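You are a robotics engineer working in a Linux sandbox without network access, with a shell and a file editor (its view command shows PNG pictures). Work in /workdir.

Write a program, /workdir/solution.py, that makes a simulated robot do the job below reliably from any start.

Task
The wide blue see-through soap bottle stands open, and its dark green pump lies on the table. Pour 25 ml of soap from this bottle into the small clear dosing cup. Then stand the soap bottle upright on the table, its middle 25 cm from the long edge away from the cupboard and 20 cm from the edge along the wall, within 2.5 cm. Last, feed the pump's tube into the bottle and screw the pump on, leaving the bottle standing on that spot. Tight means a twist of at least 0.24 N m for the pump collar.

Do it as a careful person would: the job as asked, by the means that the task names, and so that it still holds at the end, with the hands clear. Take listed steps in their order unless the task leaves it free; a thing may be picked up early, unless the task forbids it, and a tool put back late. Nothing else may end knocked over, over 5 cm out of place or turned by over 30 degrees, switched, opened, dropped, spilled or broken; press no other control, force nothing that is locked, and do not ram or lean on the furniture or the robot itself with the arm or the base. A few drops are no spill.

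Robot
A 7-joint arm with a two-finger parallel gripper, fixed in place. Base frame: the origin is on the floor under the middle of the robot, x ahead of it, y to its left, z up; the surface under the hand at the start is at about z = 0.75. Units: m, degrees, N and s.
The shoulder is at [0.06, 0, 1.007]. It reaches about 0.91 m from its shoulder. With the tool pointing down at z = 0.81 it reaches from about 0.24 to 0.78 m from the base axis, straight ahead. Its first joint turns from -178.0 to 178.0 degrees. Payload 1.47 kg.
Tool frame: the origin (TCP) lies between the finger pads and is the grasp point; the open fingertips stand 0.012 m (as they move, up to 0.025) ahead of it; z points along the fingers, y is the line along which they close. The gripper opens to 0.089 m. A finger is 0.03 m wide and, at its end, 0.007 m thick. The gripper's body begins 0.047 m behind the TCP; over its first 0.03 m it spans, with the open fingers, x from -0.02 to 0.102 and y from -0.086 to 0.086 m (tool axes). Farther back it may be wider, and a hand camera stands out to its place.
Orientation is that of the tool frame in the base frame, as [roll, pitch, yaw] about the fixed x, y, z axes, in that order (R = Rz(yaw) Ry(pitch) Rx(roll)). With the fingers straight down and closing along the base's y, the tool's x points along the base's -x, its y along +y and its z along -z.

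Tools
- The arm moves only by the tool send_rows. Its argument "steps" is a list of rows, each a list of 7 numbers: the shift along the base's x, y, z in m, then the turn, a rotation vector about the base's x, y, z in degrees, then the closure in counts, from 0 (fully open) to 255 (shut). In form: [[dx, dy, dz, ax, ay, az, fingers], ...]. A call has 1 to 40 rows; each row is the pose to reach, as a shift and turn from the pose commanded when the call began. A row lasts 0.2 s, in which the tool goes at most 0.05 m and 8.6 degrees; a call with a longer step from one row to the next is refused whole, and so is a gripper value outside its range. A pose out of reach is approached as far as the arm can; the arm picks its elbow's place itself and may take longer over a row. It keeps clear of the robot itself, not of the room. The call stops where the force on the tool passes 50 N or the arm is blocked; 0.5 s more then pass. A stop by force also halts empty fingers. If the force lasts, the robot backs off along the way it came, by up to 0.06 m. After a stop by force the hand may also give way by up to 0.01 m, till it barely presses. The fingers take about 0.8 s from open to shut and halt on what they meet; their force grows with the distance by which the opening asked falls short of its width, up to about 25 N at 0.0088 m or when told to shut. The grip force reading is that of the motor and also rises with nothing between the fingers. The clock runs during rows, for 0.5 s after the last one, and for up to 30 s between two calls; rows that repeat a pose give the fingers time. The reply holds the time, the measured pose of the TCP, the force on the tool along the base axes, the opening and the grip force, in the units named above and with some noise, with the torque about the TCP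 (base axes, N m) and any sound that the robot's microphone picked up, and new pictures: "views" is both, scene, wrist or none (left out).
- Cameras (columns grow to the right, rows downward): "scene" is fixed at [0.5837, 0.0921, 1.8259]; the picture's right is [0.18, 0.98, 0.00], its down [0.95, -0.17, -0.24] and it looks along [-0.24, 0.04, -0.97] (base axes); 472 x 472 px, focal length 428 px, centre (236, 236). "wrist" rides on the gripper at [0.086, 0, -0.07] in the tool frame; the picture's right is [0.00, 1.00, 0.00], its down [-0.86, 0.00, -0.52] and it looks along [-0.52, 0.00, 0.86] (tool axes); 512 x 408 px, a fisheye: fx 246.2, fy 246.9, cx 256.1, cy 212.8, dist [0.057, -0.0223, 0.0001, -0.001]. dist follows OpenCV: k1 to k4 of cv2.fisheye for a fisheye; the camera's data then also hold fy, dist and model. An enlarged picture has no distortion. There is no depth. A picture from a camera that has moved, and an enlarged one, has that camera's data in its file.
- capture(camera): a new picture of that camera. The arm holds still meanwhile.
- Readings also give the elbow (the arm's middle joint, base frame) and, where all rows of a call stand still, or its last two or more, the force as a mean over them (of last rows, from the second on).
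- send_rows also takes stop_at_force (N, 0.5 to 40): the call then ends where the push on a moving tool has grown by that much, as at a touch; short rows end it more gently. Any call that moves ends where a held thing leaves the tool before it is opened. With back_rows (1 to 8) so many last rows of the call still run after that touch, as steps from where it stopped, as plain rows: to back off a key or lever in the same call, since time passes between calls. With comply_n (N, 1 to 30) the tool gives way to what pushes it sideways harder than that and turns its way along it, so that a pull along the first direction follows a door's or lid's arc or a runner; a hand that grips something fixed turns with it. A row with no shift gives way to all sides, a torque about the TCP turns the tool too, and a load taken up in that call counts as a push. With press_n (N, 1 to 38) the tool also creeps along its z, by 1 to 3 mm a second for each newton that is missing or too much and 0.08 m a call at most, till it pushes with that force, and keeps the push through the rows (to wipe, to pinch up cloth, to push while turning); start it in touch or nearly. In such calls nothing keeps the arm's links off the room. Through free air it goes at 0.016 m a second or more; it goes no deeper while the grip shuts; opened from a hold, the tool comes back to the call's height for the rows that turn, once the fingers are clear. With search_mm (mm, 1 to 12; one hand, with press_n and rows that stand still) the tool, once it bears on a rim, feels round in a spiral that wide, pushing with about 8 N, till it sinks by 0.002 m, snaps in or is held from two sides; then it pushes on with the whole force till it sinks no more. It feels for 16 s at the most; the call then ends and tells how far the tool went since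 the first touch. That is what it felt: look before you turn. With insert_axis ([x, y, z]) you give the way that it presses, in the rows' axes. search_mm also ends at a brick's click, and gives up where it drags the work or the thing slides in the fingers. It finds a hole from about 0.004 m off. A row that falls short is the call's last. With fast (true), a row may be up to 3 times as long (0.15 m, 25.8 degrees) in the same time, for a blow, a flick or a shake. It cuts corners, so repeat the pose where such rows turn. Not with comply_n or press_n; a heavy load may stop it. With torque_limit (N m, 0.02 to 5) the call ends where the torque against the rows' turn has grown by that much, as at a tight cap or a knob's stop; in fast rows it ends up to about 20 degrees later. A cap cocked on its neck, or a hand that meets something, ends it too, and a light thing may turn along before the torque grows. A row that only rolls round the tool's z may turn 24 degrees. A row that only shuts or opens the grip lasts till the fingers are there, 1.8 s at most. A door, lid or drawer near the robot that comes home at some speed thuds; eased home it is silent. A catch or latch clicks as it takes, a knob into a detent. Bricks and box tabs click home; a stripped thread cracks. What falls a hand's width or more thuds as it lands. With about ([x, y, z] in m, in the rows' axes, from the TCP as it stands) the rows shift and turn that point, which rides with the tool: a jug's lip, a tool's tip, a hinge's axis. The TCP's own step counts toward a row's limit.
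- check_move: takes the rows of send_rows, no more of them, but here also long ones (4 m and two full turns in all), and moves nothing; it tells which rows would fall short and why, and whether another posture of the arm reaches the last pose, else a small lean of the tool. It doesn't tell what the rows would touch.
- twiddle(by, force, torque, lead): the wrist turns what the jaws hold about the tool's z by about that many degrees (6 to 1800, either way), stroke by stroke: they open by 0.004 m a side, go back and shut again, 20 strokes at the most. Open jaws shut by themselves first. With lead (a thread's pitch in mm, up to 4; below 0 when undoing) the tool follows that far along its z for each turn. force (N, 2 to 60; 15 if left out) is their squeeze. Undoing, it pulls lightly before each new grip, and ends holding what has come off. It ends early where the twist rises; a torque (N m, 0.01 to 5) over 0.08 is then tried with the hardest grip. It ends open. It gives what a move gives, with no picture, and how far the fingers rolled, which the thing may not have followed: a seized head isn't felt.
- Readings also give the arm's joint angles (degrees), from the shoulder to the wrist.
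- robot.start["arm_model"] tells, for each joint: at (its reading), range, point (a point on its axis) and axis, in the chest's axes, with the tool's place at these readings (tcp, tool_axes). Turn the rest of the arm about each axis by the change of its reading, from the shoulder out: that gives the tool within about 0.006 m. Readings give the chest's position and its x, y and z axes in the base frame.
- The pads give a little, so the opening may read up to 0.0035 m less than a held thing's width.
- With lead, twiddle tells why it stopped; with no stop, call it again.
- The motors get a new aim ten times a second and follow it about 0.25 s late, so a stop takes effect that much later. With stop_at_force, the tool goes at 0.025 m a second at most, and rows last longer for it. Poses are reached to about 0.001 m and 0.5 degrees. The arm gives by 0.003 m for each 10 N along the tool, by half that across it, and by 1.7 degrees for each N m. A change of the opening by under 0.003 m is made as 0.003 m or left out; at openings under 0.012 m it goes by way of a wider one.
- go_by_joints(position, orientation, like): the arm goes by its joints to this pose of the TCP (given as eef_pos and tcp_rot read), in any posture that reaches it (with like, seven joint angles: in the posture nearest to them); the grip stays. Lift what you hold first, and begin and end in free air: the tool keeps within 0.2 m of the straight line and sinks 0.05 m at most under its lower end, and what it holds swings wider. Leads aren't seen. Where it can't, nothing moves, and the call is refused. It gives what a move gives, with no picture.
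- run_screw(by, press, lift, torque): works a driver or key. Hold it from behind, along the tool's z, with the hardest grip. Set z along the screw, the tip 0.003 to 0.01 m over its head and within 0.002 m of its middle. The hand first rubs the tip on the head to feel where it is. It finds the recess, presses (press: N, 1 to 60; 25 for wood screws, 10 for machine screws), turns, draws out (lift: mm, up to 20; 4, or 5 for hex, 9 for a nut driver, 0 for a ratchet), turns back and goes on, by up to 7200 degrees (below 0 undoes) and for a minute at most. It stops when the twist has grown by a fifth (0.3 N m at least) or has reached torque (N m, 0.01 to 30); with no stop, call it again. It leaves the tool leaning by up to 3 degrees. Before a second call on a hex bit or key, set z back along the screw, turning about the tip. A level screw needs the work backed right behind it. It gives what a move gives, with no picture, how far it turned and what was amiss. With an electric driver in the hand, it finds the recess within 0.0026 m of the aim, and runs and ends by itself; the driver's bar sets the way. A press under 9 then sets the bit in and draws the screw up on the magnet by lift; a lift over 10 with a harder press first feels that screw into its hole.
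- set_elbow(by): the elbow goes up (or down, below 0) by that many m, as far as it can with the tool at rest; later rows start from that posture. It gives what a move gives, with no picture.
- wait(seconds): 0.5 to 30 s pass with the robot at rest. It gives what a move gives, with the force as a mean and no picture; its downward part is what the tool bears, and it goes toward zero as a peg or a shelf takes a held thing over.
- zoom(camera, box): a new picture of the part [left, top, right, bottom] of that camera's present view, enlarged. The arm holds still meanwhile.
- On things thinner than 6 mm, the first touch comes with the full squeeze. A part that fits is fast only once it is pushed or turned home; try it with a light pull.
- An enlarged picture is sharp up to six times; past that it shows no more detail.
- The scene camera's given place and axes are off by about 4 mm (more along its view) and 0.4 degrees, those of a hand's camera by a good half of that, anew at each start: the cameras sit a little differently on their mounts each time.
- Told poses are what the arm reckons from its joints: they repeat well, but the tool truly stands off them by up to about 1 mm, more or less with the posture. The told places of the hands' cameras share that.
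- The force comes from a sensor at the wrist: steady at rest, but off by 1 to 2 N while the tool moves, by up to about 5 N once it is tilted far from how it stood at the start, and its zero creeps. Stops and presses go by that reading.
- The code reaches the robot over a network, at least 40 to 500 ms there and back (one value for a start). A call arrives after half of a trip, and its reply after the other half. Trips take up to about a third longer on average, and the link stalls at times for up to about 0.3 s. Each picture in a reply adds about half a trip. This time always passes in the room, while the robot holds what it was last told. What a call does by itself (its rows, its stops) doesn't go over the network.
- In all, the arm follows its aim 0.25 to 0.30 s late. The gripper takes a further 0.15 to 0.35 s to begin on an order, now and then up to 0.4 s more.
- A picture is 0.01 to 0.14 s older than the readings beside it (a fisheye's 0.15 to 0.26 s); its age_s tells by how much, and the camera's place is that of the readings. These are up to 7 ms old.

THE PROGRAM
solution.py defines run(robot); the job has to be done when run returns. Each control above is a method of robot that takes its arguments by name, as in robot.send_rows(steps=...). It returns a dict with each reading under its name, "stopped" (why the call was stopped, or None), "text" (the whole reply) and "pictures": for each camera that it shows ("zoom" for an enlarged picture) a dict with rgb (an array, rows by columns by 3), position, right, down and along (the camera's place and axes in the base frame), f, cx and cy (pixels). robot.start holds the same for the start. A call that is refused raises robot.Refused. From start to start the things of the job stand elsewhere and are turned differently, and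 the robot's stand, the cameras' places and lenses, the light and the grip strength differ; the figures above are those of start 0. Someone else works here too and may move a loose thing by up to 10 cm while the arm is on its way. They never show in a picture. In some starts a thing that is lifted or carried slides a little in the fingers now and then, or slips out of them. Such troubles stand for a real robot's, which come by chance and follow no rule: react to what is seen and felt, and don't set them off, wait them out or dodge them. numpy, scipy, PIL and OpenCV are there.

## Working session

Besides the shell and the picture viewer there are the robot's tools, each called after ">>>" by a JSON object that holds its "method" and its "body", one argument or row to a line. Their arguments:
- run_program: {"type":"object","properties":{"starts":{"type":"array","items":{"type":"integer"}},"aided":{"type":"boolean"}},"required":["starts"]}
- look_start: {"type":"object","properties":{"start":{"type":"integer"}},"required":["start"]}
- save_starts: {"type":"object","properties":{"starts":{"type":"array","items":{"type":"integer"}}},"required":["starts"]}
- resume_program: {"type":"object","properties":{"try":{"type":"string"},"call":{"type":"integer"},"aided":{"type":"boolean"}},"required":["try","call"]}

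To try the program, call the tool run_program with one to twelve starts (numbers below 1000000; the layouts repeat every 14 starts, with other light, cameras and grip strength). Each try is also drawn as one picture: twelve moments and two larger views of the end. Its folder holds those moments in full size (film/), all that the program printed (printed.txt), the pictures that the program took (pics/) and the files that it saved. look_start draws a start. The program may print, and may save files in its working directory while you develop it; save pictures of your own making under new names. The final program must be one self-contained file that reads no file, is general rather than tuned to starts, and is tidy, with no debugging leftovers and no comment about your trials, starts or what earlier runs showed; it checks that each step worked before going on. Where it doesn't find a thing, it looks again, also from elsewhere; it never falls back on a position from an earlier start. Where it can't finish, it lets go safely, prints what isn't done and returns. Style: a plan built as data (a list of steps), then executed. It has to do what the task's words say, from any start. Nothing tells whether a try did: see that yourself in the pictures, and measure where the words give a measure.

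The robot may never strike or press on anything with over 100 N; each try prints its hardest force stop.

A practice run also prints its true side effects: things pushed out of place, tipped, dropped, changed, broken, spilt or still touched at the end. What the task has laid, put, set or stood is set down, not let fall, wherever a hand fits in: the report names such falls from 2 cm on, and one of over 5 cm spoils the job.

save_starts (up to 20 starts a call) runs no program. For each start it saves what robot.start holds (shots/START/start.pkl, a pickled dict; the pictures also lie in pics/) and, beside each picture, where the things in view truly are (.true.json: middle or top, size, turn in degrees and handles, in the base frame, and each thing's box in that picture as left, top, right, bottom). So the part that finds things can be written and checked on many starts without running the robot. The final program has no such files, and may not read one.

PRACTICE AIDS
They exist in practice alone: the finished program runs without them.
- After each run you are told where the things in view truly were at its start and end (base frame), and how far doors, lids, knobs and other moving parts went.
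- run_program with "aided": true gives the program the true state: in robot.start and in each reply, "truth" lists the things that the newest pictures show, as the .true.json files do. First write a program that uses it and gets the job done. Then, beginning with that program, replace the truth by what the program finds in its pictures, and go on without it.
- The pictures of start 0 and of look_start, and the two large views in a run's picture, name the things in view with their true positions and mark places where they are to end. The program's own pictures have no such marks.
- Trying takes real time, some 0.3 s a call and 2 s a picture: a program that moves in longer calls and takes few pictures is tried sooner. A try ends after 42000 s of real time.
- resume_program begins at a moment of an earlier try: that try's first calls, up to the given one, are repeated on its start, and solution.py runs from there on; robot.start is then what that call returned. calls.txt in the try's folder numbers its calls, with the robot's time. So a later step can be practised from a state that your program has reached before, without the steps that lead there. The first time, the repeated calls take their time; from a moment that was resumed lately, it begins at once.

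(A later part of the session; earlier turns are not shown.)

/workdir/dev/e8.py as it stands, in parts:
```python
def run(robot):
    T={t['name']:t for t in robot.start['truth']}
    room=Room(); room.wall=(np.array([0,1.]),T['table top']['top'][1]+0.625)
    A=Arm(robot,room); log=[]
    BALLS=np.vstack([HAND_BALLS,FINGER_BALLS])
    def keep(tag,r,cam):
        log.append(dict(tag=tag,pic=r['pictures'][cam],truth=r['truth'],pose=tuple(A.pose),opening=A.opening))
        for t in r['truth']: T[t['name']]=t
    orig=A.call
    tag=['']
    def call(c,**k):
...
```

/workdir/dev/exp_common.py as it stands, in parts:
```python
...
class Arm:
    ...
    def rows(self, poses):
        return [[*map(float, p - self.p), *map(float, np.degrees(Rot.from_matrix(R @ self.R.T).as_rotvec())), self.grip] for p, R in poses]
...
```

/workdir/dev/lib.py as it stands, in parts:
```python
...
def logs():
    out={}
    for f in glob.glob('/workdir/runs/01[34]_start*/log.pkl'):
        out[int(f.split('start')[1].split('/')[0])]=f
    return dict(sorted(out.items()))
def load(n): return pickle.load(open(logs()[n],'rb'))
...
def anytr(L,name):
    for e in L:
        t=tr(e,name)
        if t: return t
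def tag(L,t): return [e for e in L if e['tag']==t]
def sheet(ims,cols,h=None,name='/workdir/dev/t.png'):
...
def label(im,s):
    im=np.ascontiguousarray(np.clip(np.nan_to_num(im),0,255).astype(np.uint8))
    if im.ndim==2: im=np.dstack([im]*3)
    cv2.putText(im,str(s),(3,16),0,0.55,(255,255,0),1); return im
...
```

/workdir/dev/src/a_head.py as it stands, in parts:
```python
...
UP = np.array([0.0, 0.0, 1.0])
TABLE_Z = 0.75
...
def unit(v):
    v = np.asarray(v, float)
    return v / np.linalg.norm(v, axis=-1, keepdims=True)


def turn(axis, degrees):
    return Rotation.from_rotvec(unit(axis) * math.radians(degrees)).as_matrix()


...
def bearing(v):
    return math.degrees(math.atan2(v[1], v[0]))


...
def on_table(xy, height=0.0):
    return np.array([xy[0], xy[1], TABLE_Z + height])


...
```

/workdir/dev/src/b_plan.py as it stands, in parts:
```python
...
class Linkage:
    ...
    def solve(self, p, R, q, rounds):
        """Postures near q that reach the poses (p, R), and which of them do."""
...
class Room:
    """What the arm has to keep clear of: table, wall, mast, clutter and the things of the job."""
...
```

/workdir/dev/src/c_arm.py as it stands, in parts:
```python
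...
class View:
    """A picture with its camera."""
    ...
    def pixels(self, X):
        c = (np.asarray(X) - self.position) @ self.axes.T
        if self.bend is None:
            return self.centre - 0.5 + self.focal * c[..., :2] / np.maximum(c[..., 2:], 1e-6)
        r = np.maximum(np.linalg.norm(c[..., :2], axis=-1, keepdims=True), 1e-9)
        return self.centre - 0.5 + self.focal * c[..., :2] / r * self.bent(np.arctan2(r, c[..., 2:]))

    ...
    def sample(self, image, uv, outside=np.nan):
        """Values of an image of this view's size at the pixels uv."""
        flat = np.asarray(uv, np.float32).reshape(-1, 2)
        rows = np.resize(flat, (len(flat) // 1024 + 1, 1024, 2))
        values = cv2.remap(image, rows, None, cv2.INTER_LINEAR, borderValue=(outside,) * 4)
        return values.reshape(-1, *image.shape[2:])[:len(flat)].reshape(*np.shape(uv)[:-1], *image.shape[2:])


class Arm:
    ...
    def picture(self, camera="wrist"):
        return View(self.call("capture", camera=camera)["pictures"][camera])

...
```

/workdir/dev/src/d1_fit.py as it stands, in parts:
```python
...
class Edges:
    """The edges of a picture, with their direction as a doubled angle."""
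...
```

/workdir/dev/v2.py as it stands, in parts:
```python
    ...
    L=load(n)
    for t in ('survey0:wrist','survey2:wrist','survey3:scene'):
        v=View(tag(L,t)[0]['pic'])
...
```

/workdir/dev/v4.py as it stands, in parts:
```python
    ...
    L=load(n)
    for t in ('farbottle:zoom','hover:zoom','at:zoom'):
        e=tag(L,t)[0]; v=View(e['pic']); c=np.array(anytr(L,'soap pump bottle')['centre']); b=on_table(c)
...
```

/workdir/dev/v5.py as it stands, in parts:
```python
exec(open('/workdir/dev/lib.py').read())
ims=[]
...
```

View /workdir/dev/t.png

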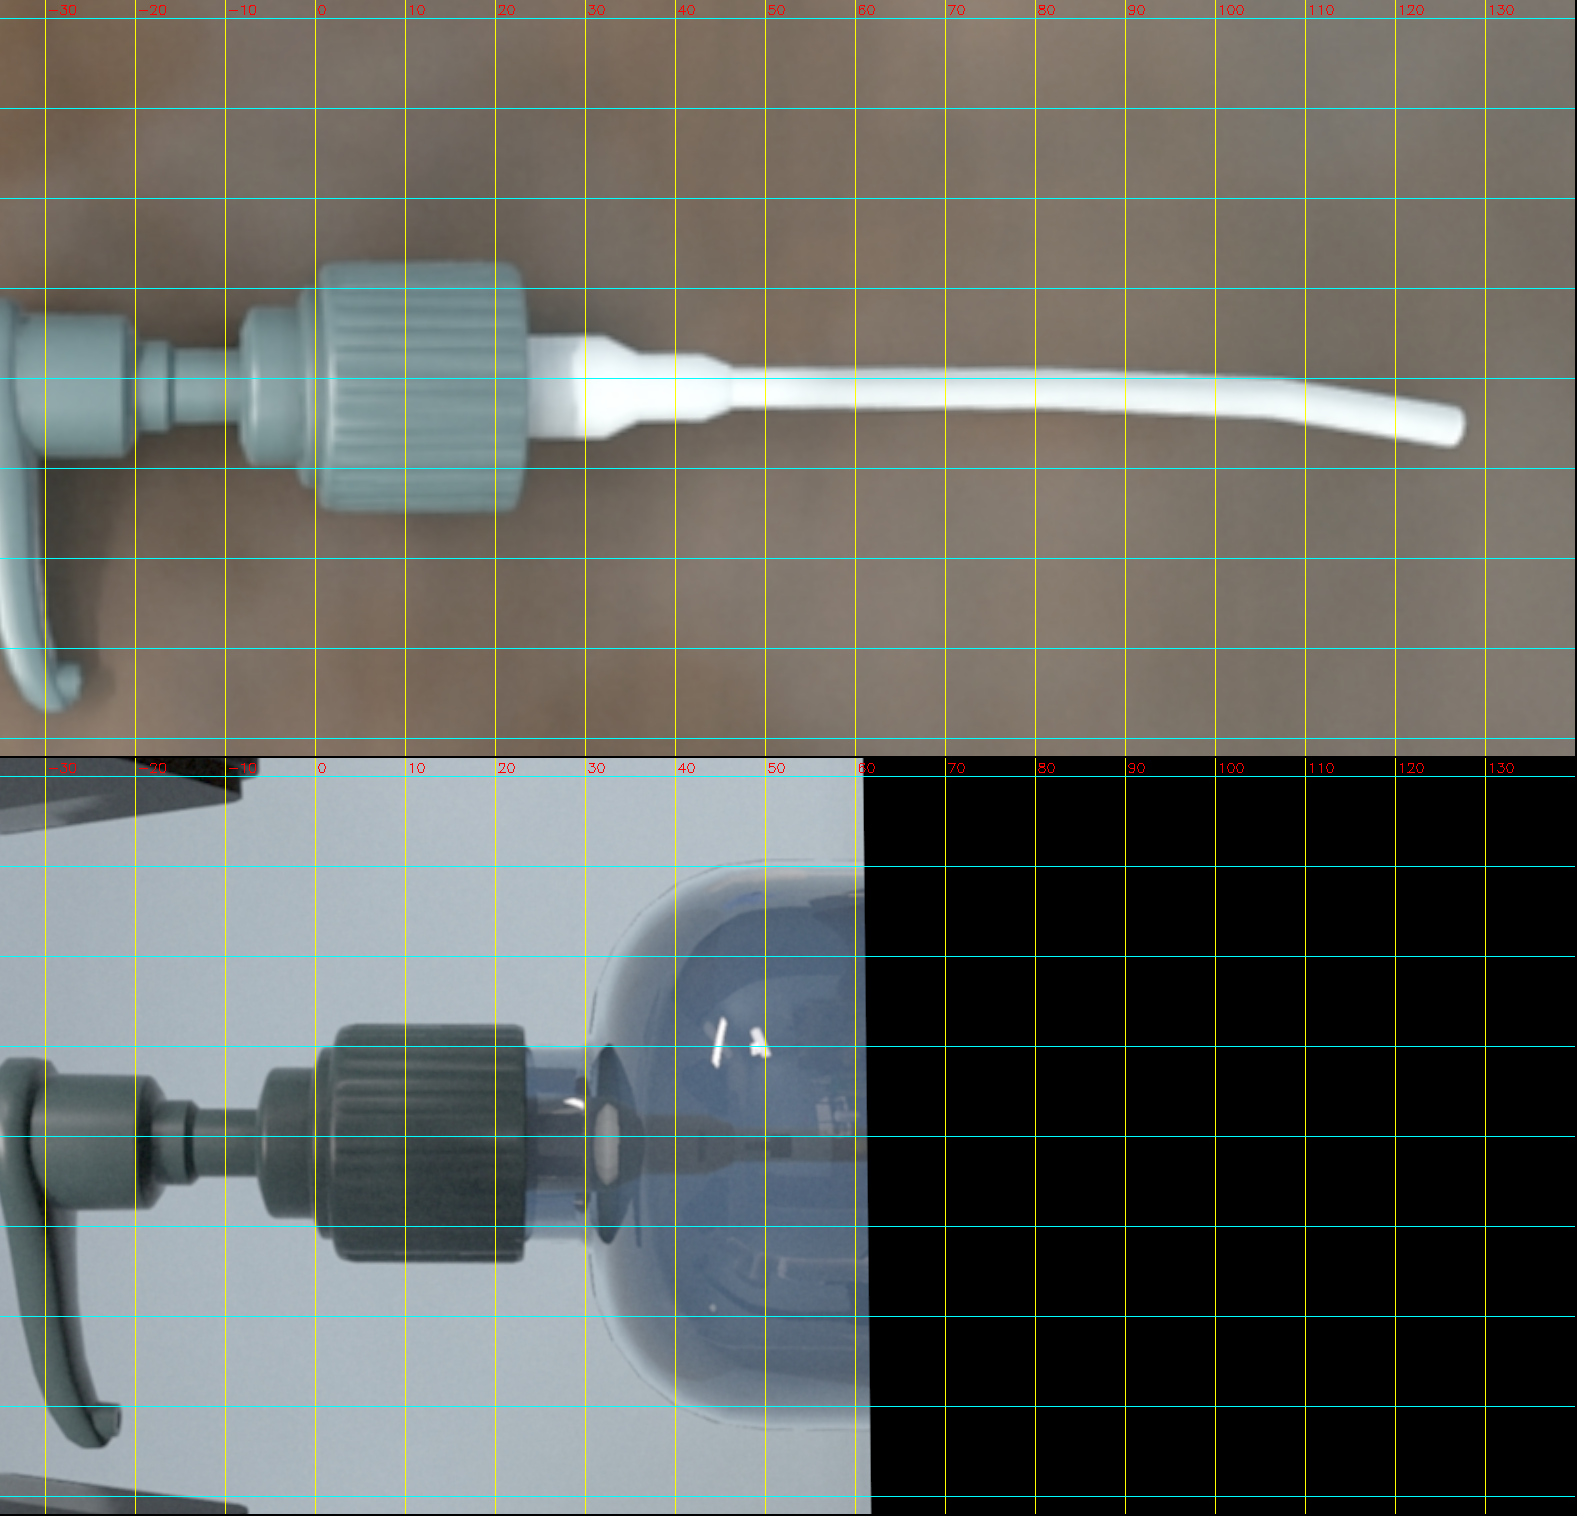

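```bash
cd /workdir; cat > dev/src/d2_survey.py <<'EOF'


# ---------------------------------------------------------------- the table and what stands on it

def table_grid(cell):
    x, y = np.meshgrid(*(np.arange(low, high + cell / 2, cell) for low, high in zip(Room.LOW[:2], Room.HIGH[:2])), indexing="ij")
    return np.dstack([x, y, np.full_like(x, TABLE_Z)])


def oddness(view):
    """How unlike the table's wood each pixel is: about 0 for wood, 1 for grey, NaN if it tells nothing."""
    red, green, blue = np.moveaxis(np.log(cv2.GaussianBlur(view.rgb, (0, 0), 1.0) + 4), -1, 0)
    tint = np.dstack([red - green, red - blue])
    if view.bend is not None:
        v, u = np.indices(tint.shape[:2])
        rays = view.rays(np.dstack([u, v]))
        x, y, z = np.moveaxis(rays @ view.axes.T, -1, 0)
        hand = (y > 0.5 * z) | ((y > 0.12 * z) & (np.abs(x) > 0.28 * z) & (np.abs(x) < 1.9 * y + 0.3 * z))
        tint[hand | (z < 0.55)] = np.nan
    on_top = view.sample(tint, view.pixels(table_grid(0.02)[10:36, 25:58])).reshape(-1, 2)
    wood = np.nanpercentile(on_top, 60, axis=0)
    less_green, less_blue = np.moveaxis(wood - tint, -1, 0)
    pale = (less_green / 0.2 + less_blue / 0.42) / 2
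    return np.maximum(pale, np.abs(less_blue - 2.0 * less_green) / 0.22).astype(np.float32)


class Survey:
    """What a set of pictures tells of the table."""

    def __init__(self, views):
        self.views = [(view, oddness(view)) for view in views]

    def readings(self, X):
        """Oddness at the points X, one row for each picture."""
        return np.array([view.sample(odd, view.pixels(X)) for view, odd in self.views])

    def edge(self, outward, along):
        """The table's edge on that side, as outward normal and offset, or None."""
        outward, steps = np.array(outward, float), np.arange(0.0, 0.7, 0.002)
        lines = np.array(along)[:, None] + steps[:, None] * outward
        odd = np.ma.median(np.ma.masked_invalid(self.readings(np.insert(lines, 2, TABLE_Z, axis=-1))), axis=0).filled(1.2)
        last = np.argmax(np.cumsum(np.clip(0.7 - odd, -0.25, 0.5), axis=1), axis=1)
        points = lines[np.arange(len(lines)), last] + 0.001 * outward
        normals = np.array([turn(UP, a)[:2, :2] @ outward for a in np.arange(-25, 25, 0.25)])
        offsets = normals @ points.T
        misses = np.abs(offsets - np.median(offsets, axis=1, keepdims=True))
        best = np.minimum(misses, 0.008).mean(axis=1).argmin()
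        return (normals[best], np.median(offsets[best])) if np.mean(misses[best] < 0.008) > 0.6 else None

    def heights(self):
        """How high something may stand on each cell of the room's grid."""
        grid, heights = table_grid(Room.CELL), 0.0
        for level in np.arange(0.005, 0.18, Room.CELL):
            odd = self.readings(grid + level * UP)
            heights = np.where(np.fmin.reduce(odd) < 0.5, heights, level + Room.CELL / 2)
        return heights
EOF
cat > dev/v6.py <<'EOF'
exec(open('/workdir/dev/lib.py').read())
ims=[]
for n in logs():
    L=load(n); t0=time.time()
    S=Survey([View(e['pic']) for e in L if e['tag'].startswith(('survey','start'))])
    top=anytr(L,'table top')['top']
    near=S.edge([-1,0],[(0.5,y) for y in np.arange(-0.1,0.45,0.01)]); wall=S.edge([0,1],[(x,0.2) for x in np.arange(0.33,0.8,0.01)])
    goal=np.linalg.solve([near[0],wall[0]],[near[1]-0.25,wall[1]-0.2])
    H=S.heights()
    print(n,near[0],wall[0],'goal err',((goal-[top[0]-0.22,top[1]+0.425])*1000).round(1),round(time.time()-t0,1))
    ims.append(label(cv2.resize(cv2.applyColorMap((H/0.18*255).astype(np.uint8),cv2.COLORMAP_TURBO)[...,::-1],None,fx=3.2,fy=3.2,interpolation=0),n))
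    if n==13: ims+=[np.nan_to_num(S.views[k][1]*150,nan=255)*0.5+0.9*S.views[k][0].rgb[...,1] for k in (2,4,5)]
sheet(ims,4,323)
EOF
python3 dev/v6.py
```

```text
0 [-1.  0.] [0.0567 0.9984] goal err [-1.  -6.1] 0.3
1 [-1.  0.] [-0.0044  1.    ] goal err [  9.  -18.4] 0.3
2 [-0.9999 -0.0131] [0.0828 0.9966] goal err [  3.7 -10.4] 0.3
3 [-1.      0.0044] [0. 1.] goal err [ 8.7 -9. ] 0.3
4 [-1.      0.0044] [0. 1.] goal err [  4.7 -11. ] 0.3
6 [-1.      0.0087] [0.0175 0.9998] goal err [ 9.6 -7.5] 0.3
7 [-1.     -0.0044] [0.0175 0.9998] goal err [-3.  -7.3] 0.3
8 [-1.      0.0044] [0.0087 1.    ] goal err [  5.1 -15.2] 0.3
9 [-1.  0.] [0.0044 1.    ] goal err [17.  -1.4] 0.3
10 [-1.  0.] [0.0131 0.9999] goal err [ 9.  -0.6] 0.3
11 [-1.  0.] [0.0087 1.    ] goal err [ 7.  -8.6] 0.3
12 [-1.      0.0087] [0.0044 1.    ] goal err [10.7 -1.7] 0.3
13 [-1.  0.] [0. 1.] goal err [  7. -13.] 0.3
```

View /workdir/dev/t.png

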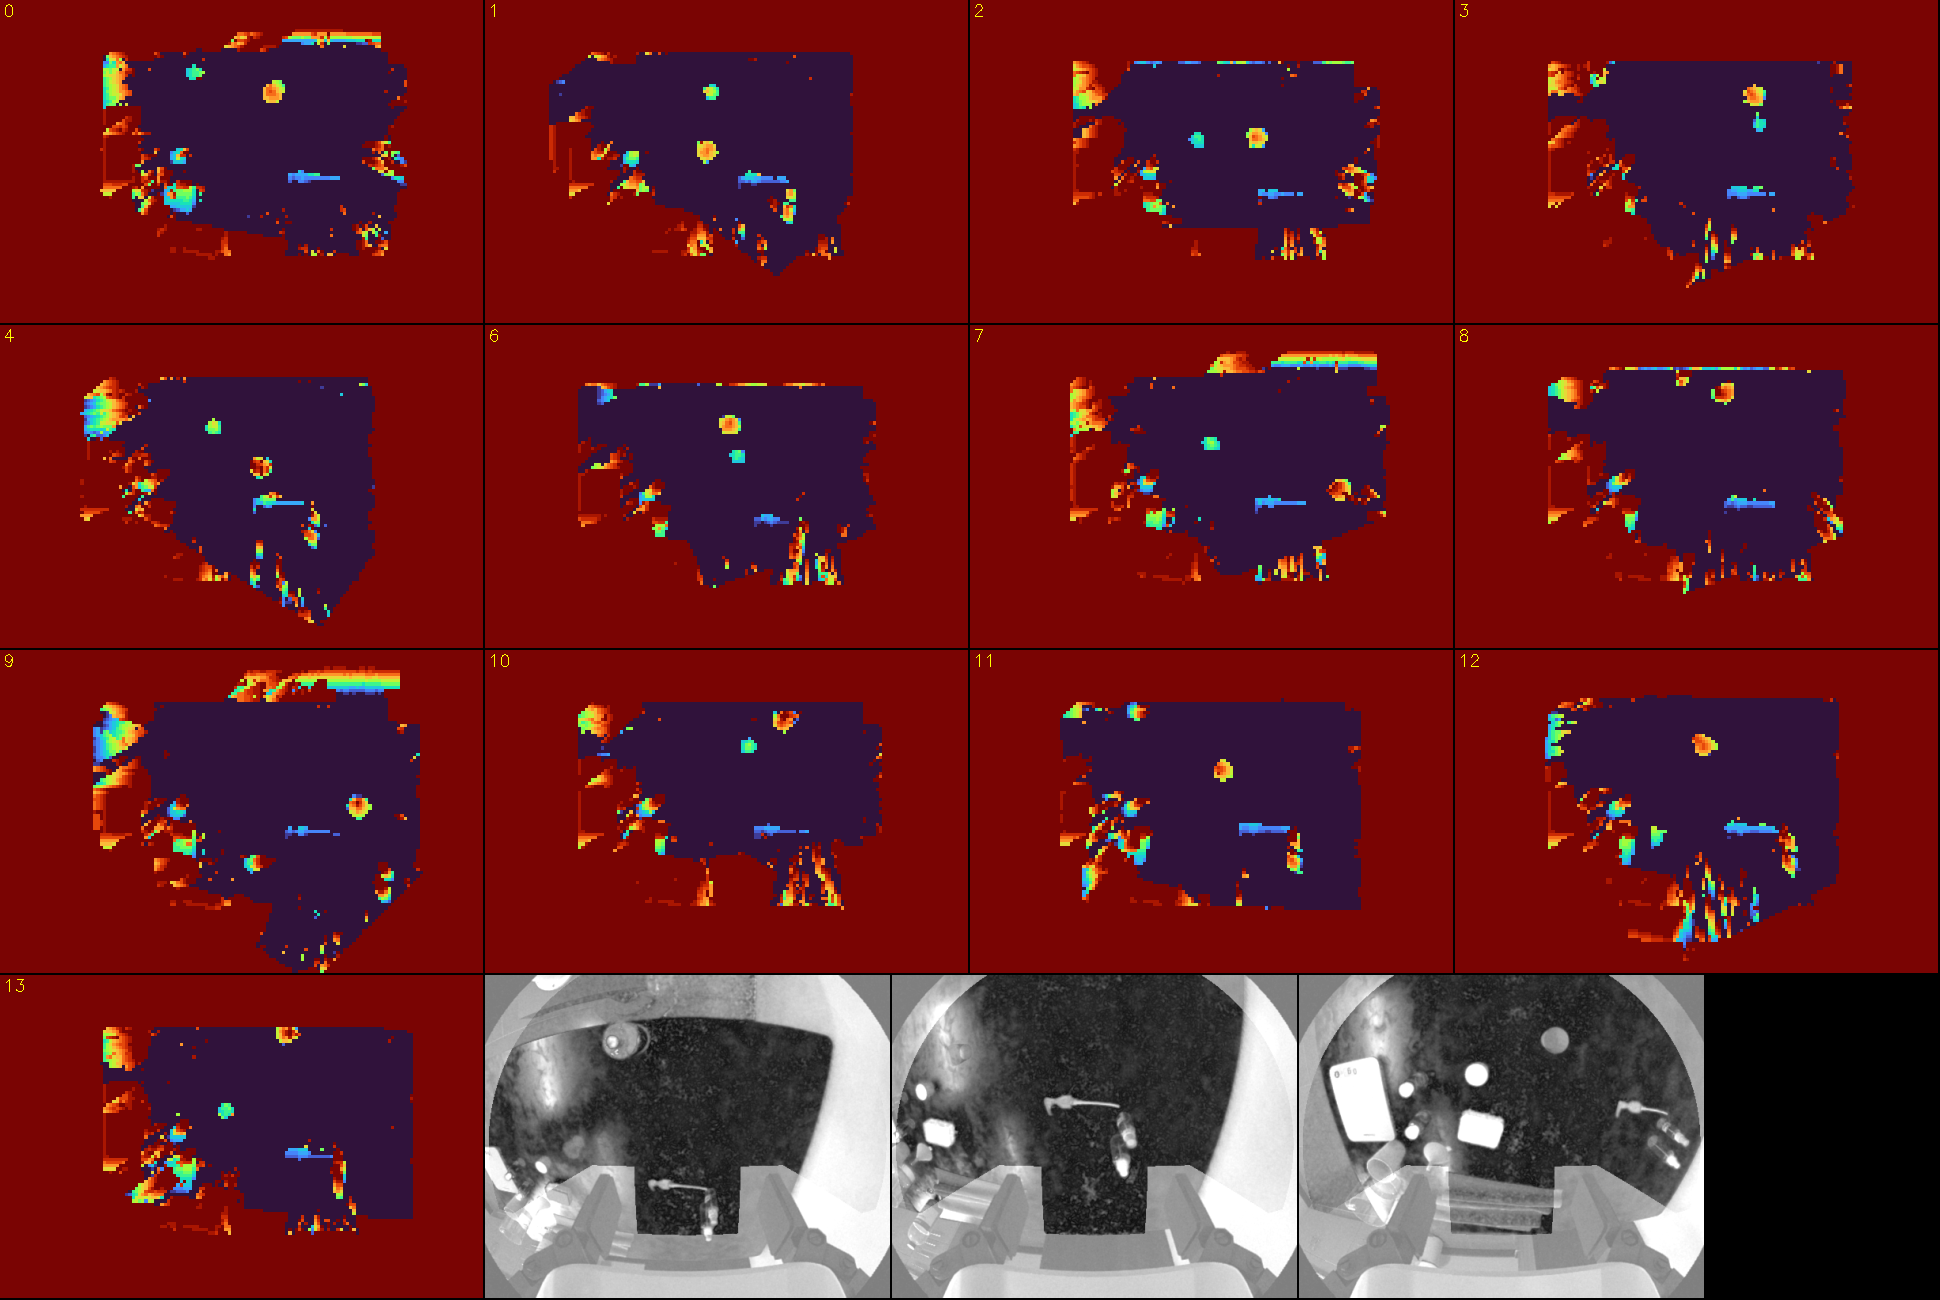

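```bash
cd /workdir; cat > dev/v7.py <<'EOF'
exec(open('/workdir/dev/lib.py').read())
def refine(E,normal,offset,around):
    side=np.cross(UP,[*normal,0]); mid=on_table(around+normal*(offset-normal@around)); t=np.linspace(-0.18,0.18,120)
    n3=np.r_[normal,0]
    def outline(rows):
        P=mid+t[:,None]*side+(rows[:,:1]+rows[:,1:]*t)[...,None]*n3
        return P,np.broadcast_to(n3,P.shape),np.ones(P.shape[:2],bool)
    (d,k),s=E.fit(outline,[0,0],[0.025,0.1],15)
    n=unit(n3-k*side)[:2]
    return n,n@(mid+d*n3)[:2],s
for n in logs():
    L=load(n); t0=time.time()
    S=Survey([View(e['pic']) for e in L if e['tag'].startswith(('survey','start'))])
    top=anytr(L,'table top')['top']
    near=S.edge([-1,0],[(0.5,y) for y in np.arange(-0.1,0.45,0.01)]); wall=S.edge([0,1],[(x,0.2) for x in np.arange(0.33,0.8,0.01)])
    goal=np.linalg.solve([near[0],wall[0]],[near[1]-0.25,wall[1]-0.2])
    o=[]
    for t in ('survey0:wrist','survey3:scene'):
        E=Edges(View(tag(L,t)[0]['pic']))
        a=refine(E,*near,goal-[0,0.05]); b=refine(E,*wall,goal)
        g=np.linalg.solve([a[0],b[0]],[a[1]-0.25,b[1]-0.2])
        o+=[((g-[top[0]-0.22,top[1]+0.425])*1000).round(1),round(a[2],2),round(b[2],2),round(bearing(b[0]),1),' | ']
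    e=tag(L,'farbottle:zoom')[0]
    print(n,*o)
EOF
python3 dev/v7.py
```

```text
0 [ 3.2 -0.2] 0.73 0.92 89.5  |  [-2.  15.8] 0.77 0.91 89.6  | 
1 [9.1 4.4] 0.73 0.86 90.0  |  [ 7.6 -9.2] 0.72 0.98 91.7  | 
2 [11.1 -4.7] 0.75 0.91 89.8  |  [ 2.9 -9.5] 0.88 0.23 83.3  | 
3 [ 7.5 -1.3] 0.81 0.82 89.5  |  [-1.7 13.6] 0.82 1.14 90.3  | 
4 [6.1 5.9] 0.64 0.84 90.0  |  [ 0.7 -2.8] 0.77 0.98 91.8  | 
6 [2.9 3.9] 0.79 0.73 89.1  |  [11.1  4.7] 0.83 1.13 89.4  | 
7 [ 3.7 -5.6] 0.83 0.94 90.1  |  [-3.   7.1] 0.62 1.09 89.7  | 
8 [5.4 3.2] 0.84 0.85 88.5  |  [ 1.9 -5.9] 0.72 1.09 89.7  | 
9 [ 8.9 -0.9] 0.82 0.9 90.1  |  [17.7 14.2] 0.64 1.11 90.0  | 
10 [4.9 7. ] 0.84 0.85 89.0  |  [ 8.7 12.6] 0.68 1.07 89.9  | 
11 [ 4.  -2.7] 0.82 0.84 88.8  |  [5.8 8.7] 0.81 1.14 89.8  | 
12 [6.6 3.8] 0.8 0.82 89.1  |  [8.4 5.2] 0.86 0.98 90.9  | 
13 [ 6.5 -1.2] 0.73 0.83 90.1  |  [ 6.8 -1.9] 0.71 1.13 89.9  | 
```

```bash
cd /workdir; ls start0/pics shots/0 shots/0/pics; python3 - <<'EOF'
import json,glob
for f in glob.glob('/workdir/shots/0/pics/*scene*.true.json'):
    d=json.load(open(f))
    for t in (d if isinstance(d,list) else d.get('things',d)): print(t)
EOF
```

```text
shots/0:
pics
start.pkl

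shots/0/pics:
000_scene.json
000_scene.png
000_scene.true.json
000_wrist.json
000_wrist.png
000_wrist.true.json

start0/pics:
000_scene.json
000_scene.png
000_wrist.json
000_wrist.png
{'name': 'soap pump bottle', 'centre': [0.389, 0.142, 0.817], 'size': [0.065, 0.065, 0.134], 'yaw': 77.0, 'tilt': 0, 'foot_top_z': [0.75, 0.884], 'box': [231, 238, 258, 271]}
{'name': 'dosing cup', 'centre': [0.328, -0.102, 0.774], 'size': [0.049, 0.049, 0.048], 'yaw': 143.0, 'tilt': 0, 'foot_top_z': [0.75, 0.798], 'box': [132, 239, 153, 260]}
{'name': 'table top', 'top': [0.7, 0.025, 0.75], 'size': [0.89, 1.21], 'yaw': 0.0}
{'name': 'white spray button', 'centre': [0.556, 0.496, 0.859], 'handles': [[0.556, 0.496, 0.864]], 'moves': 'slides', 'axis': [0.0, 0.0, -1.0], 'now': -0.0, 'shut_open': [0.0, 0.005], 'box': [409, 291, 417, 297]}
{'name': 'spray top', 'centre': [0.556, 0.496, 0.803], 'size': [0.024, 0.024, 0.093], 'yaw': -25.0, 'tilt': 0, 'foot_top_z': [0.756, 0.85], 'box': [397, 289, 414, 300]}
```

View /workdir/start0/pics/000_scene.png

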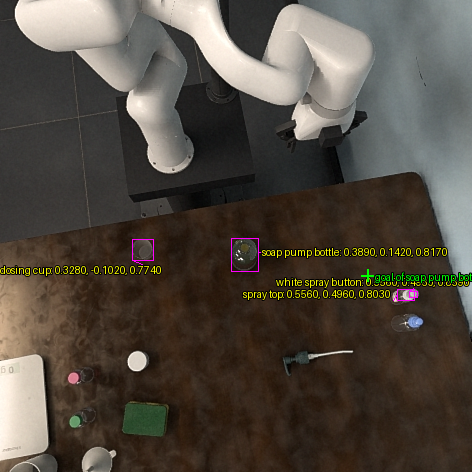

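```bash
cd /workdir; python3 - <<'EOF'
import cv2,numpy as np
L=[]
for n in (1,4,7):
    im=cv2.imread(f'runs/014_start{n}/film.png'); print(im.shape)
    g=(im[...,1]>200)&(im[...,0]<100)&(im[...,2]<60)
    ys,xs=np.nonzero(g); 
    if len(ys):
        y=int(np.median(ys)); 
        L.append(cv2.resize(im[max(y-40,0):y+40],None,fx=1.2,fy=1.2))
cv2.imwrite('dev/t.png',np.vstack(L))
EOF
```

```text
(1000, 1280, 3)
(1000, 1280, 3)
(1000, 1280, 3)
```

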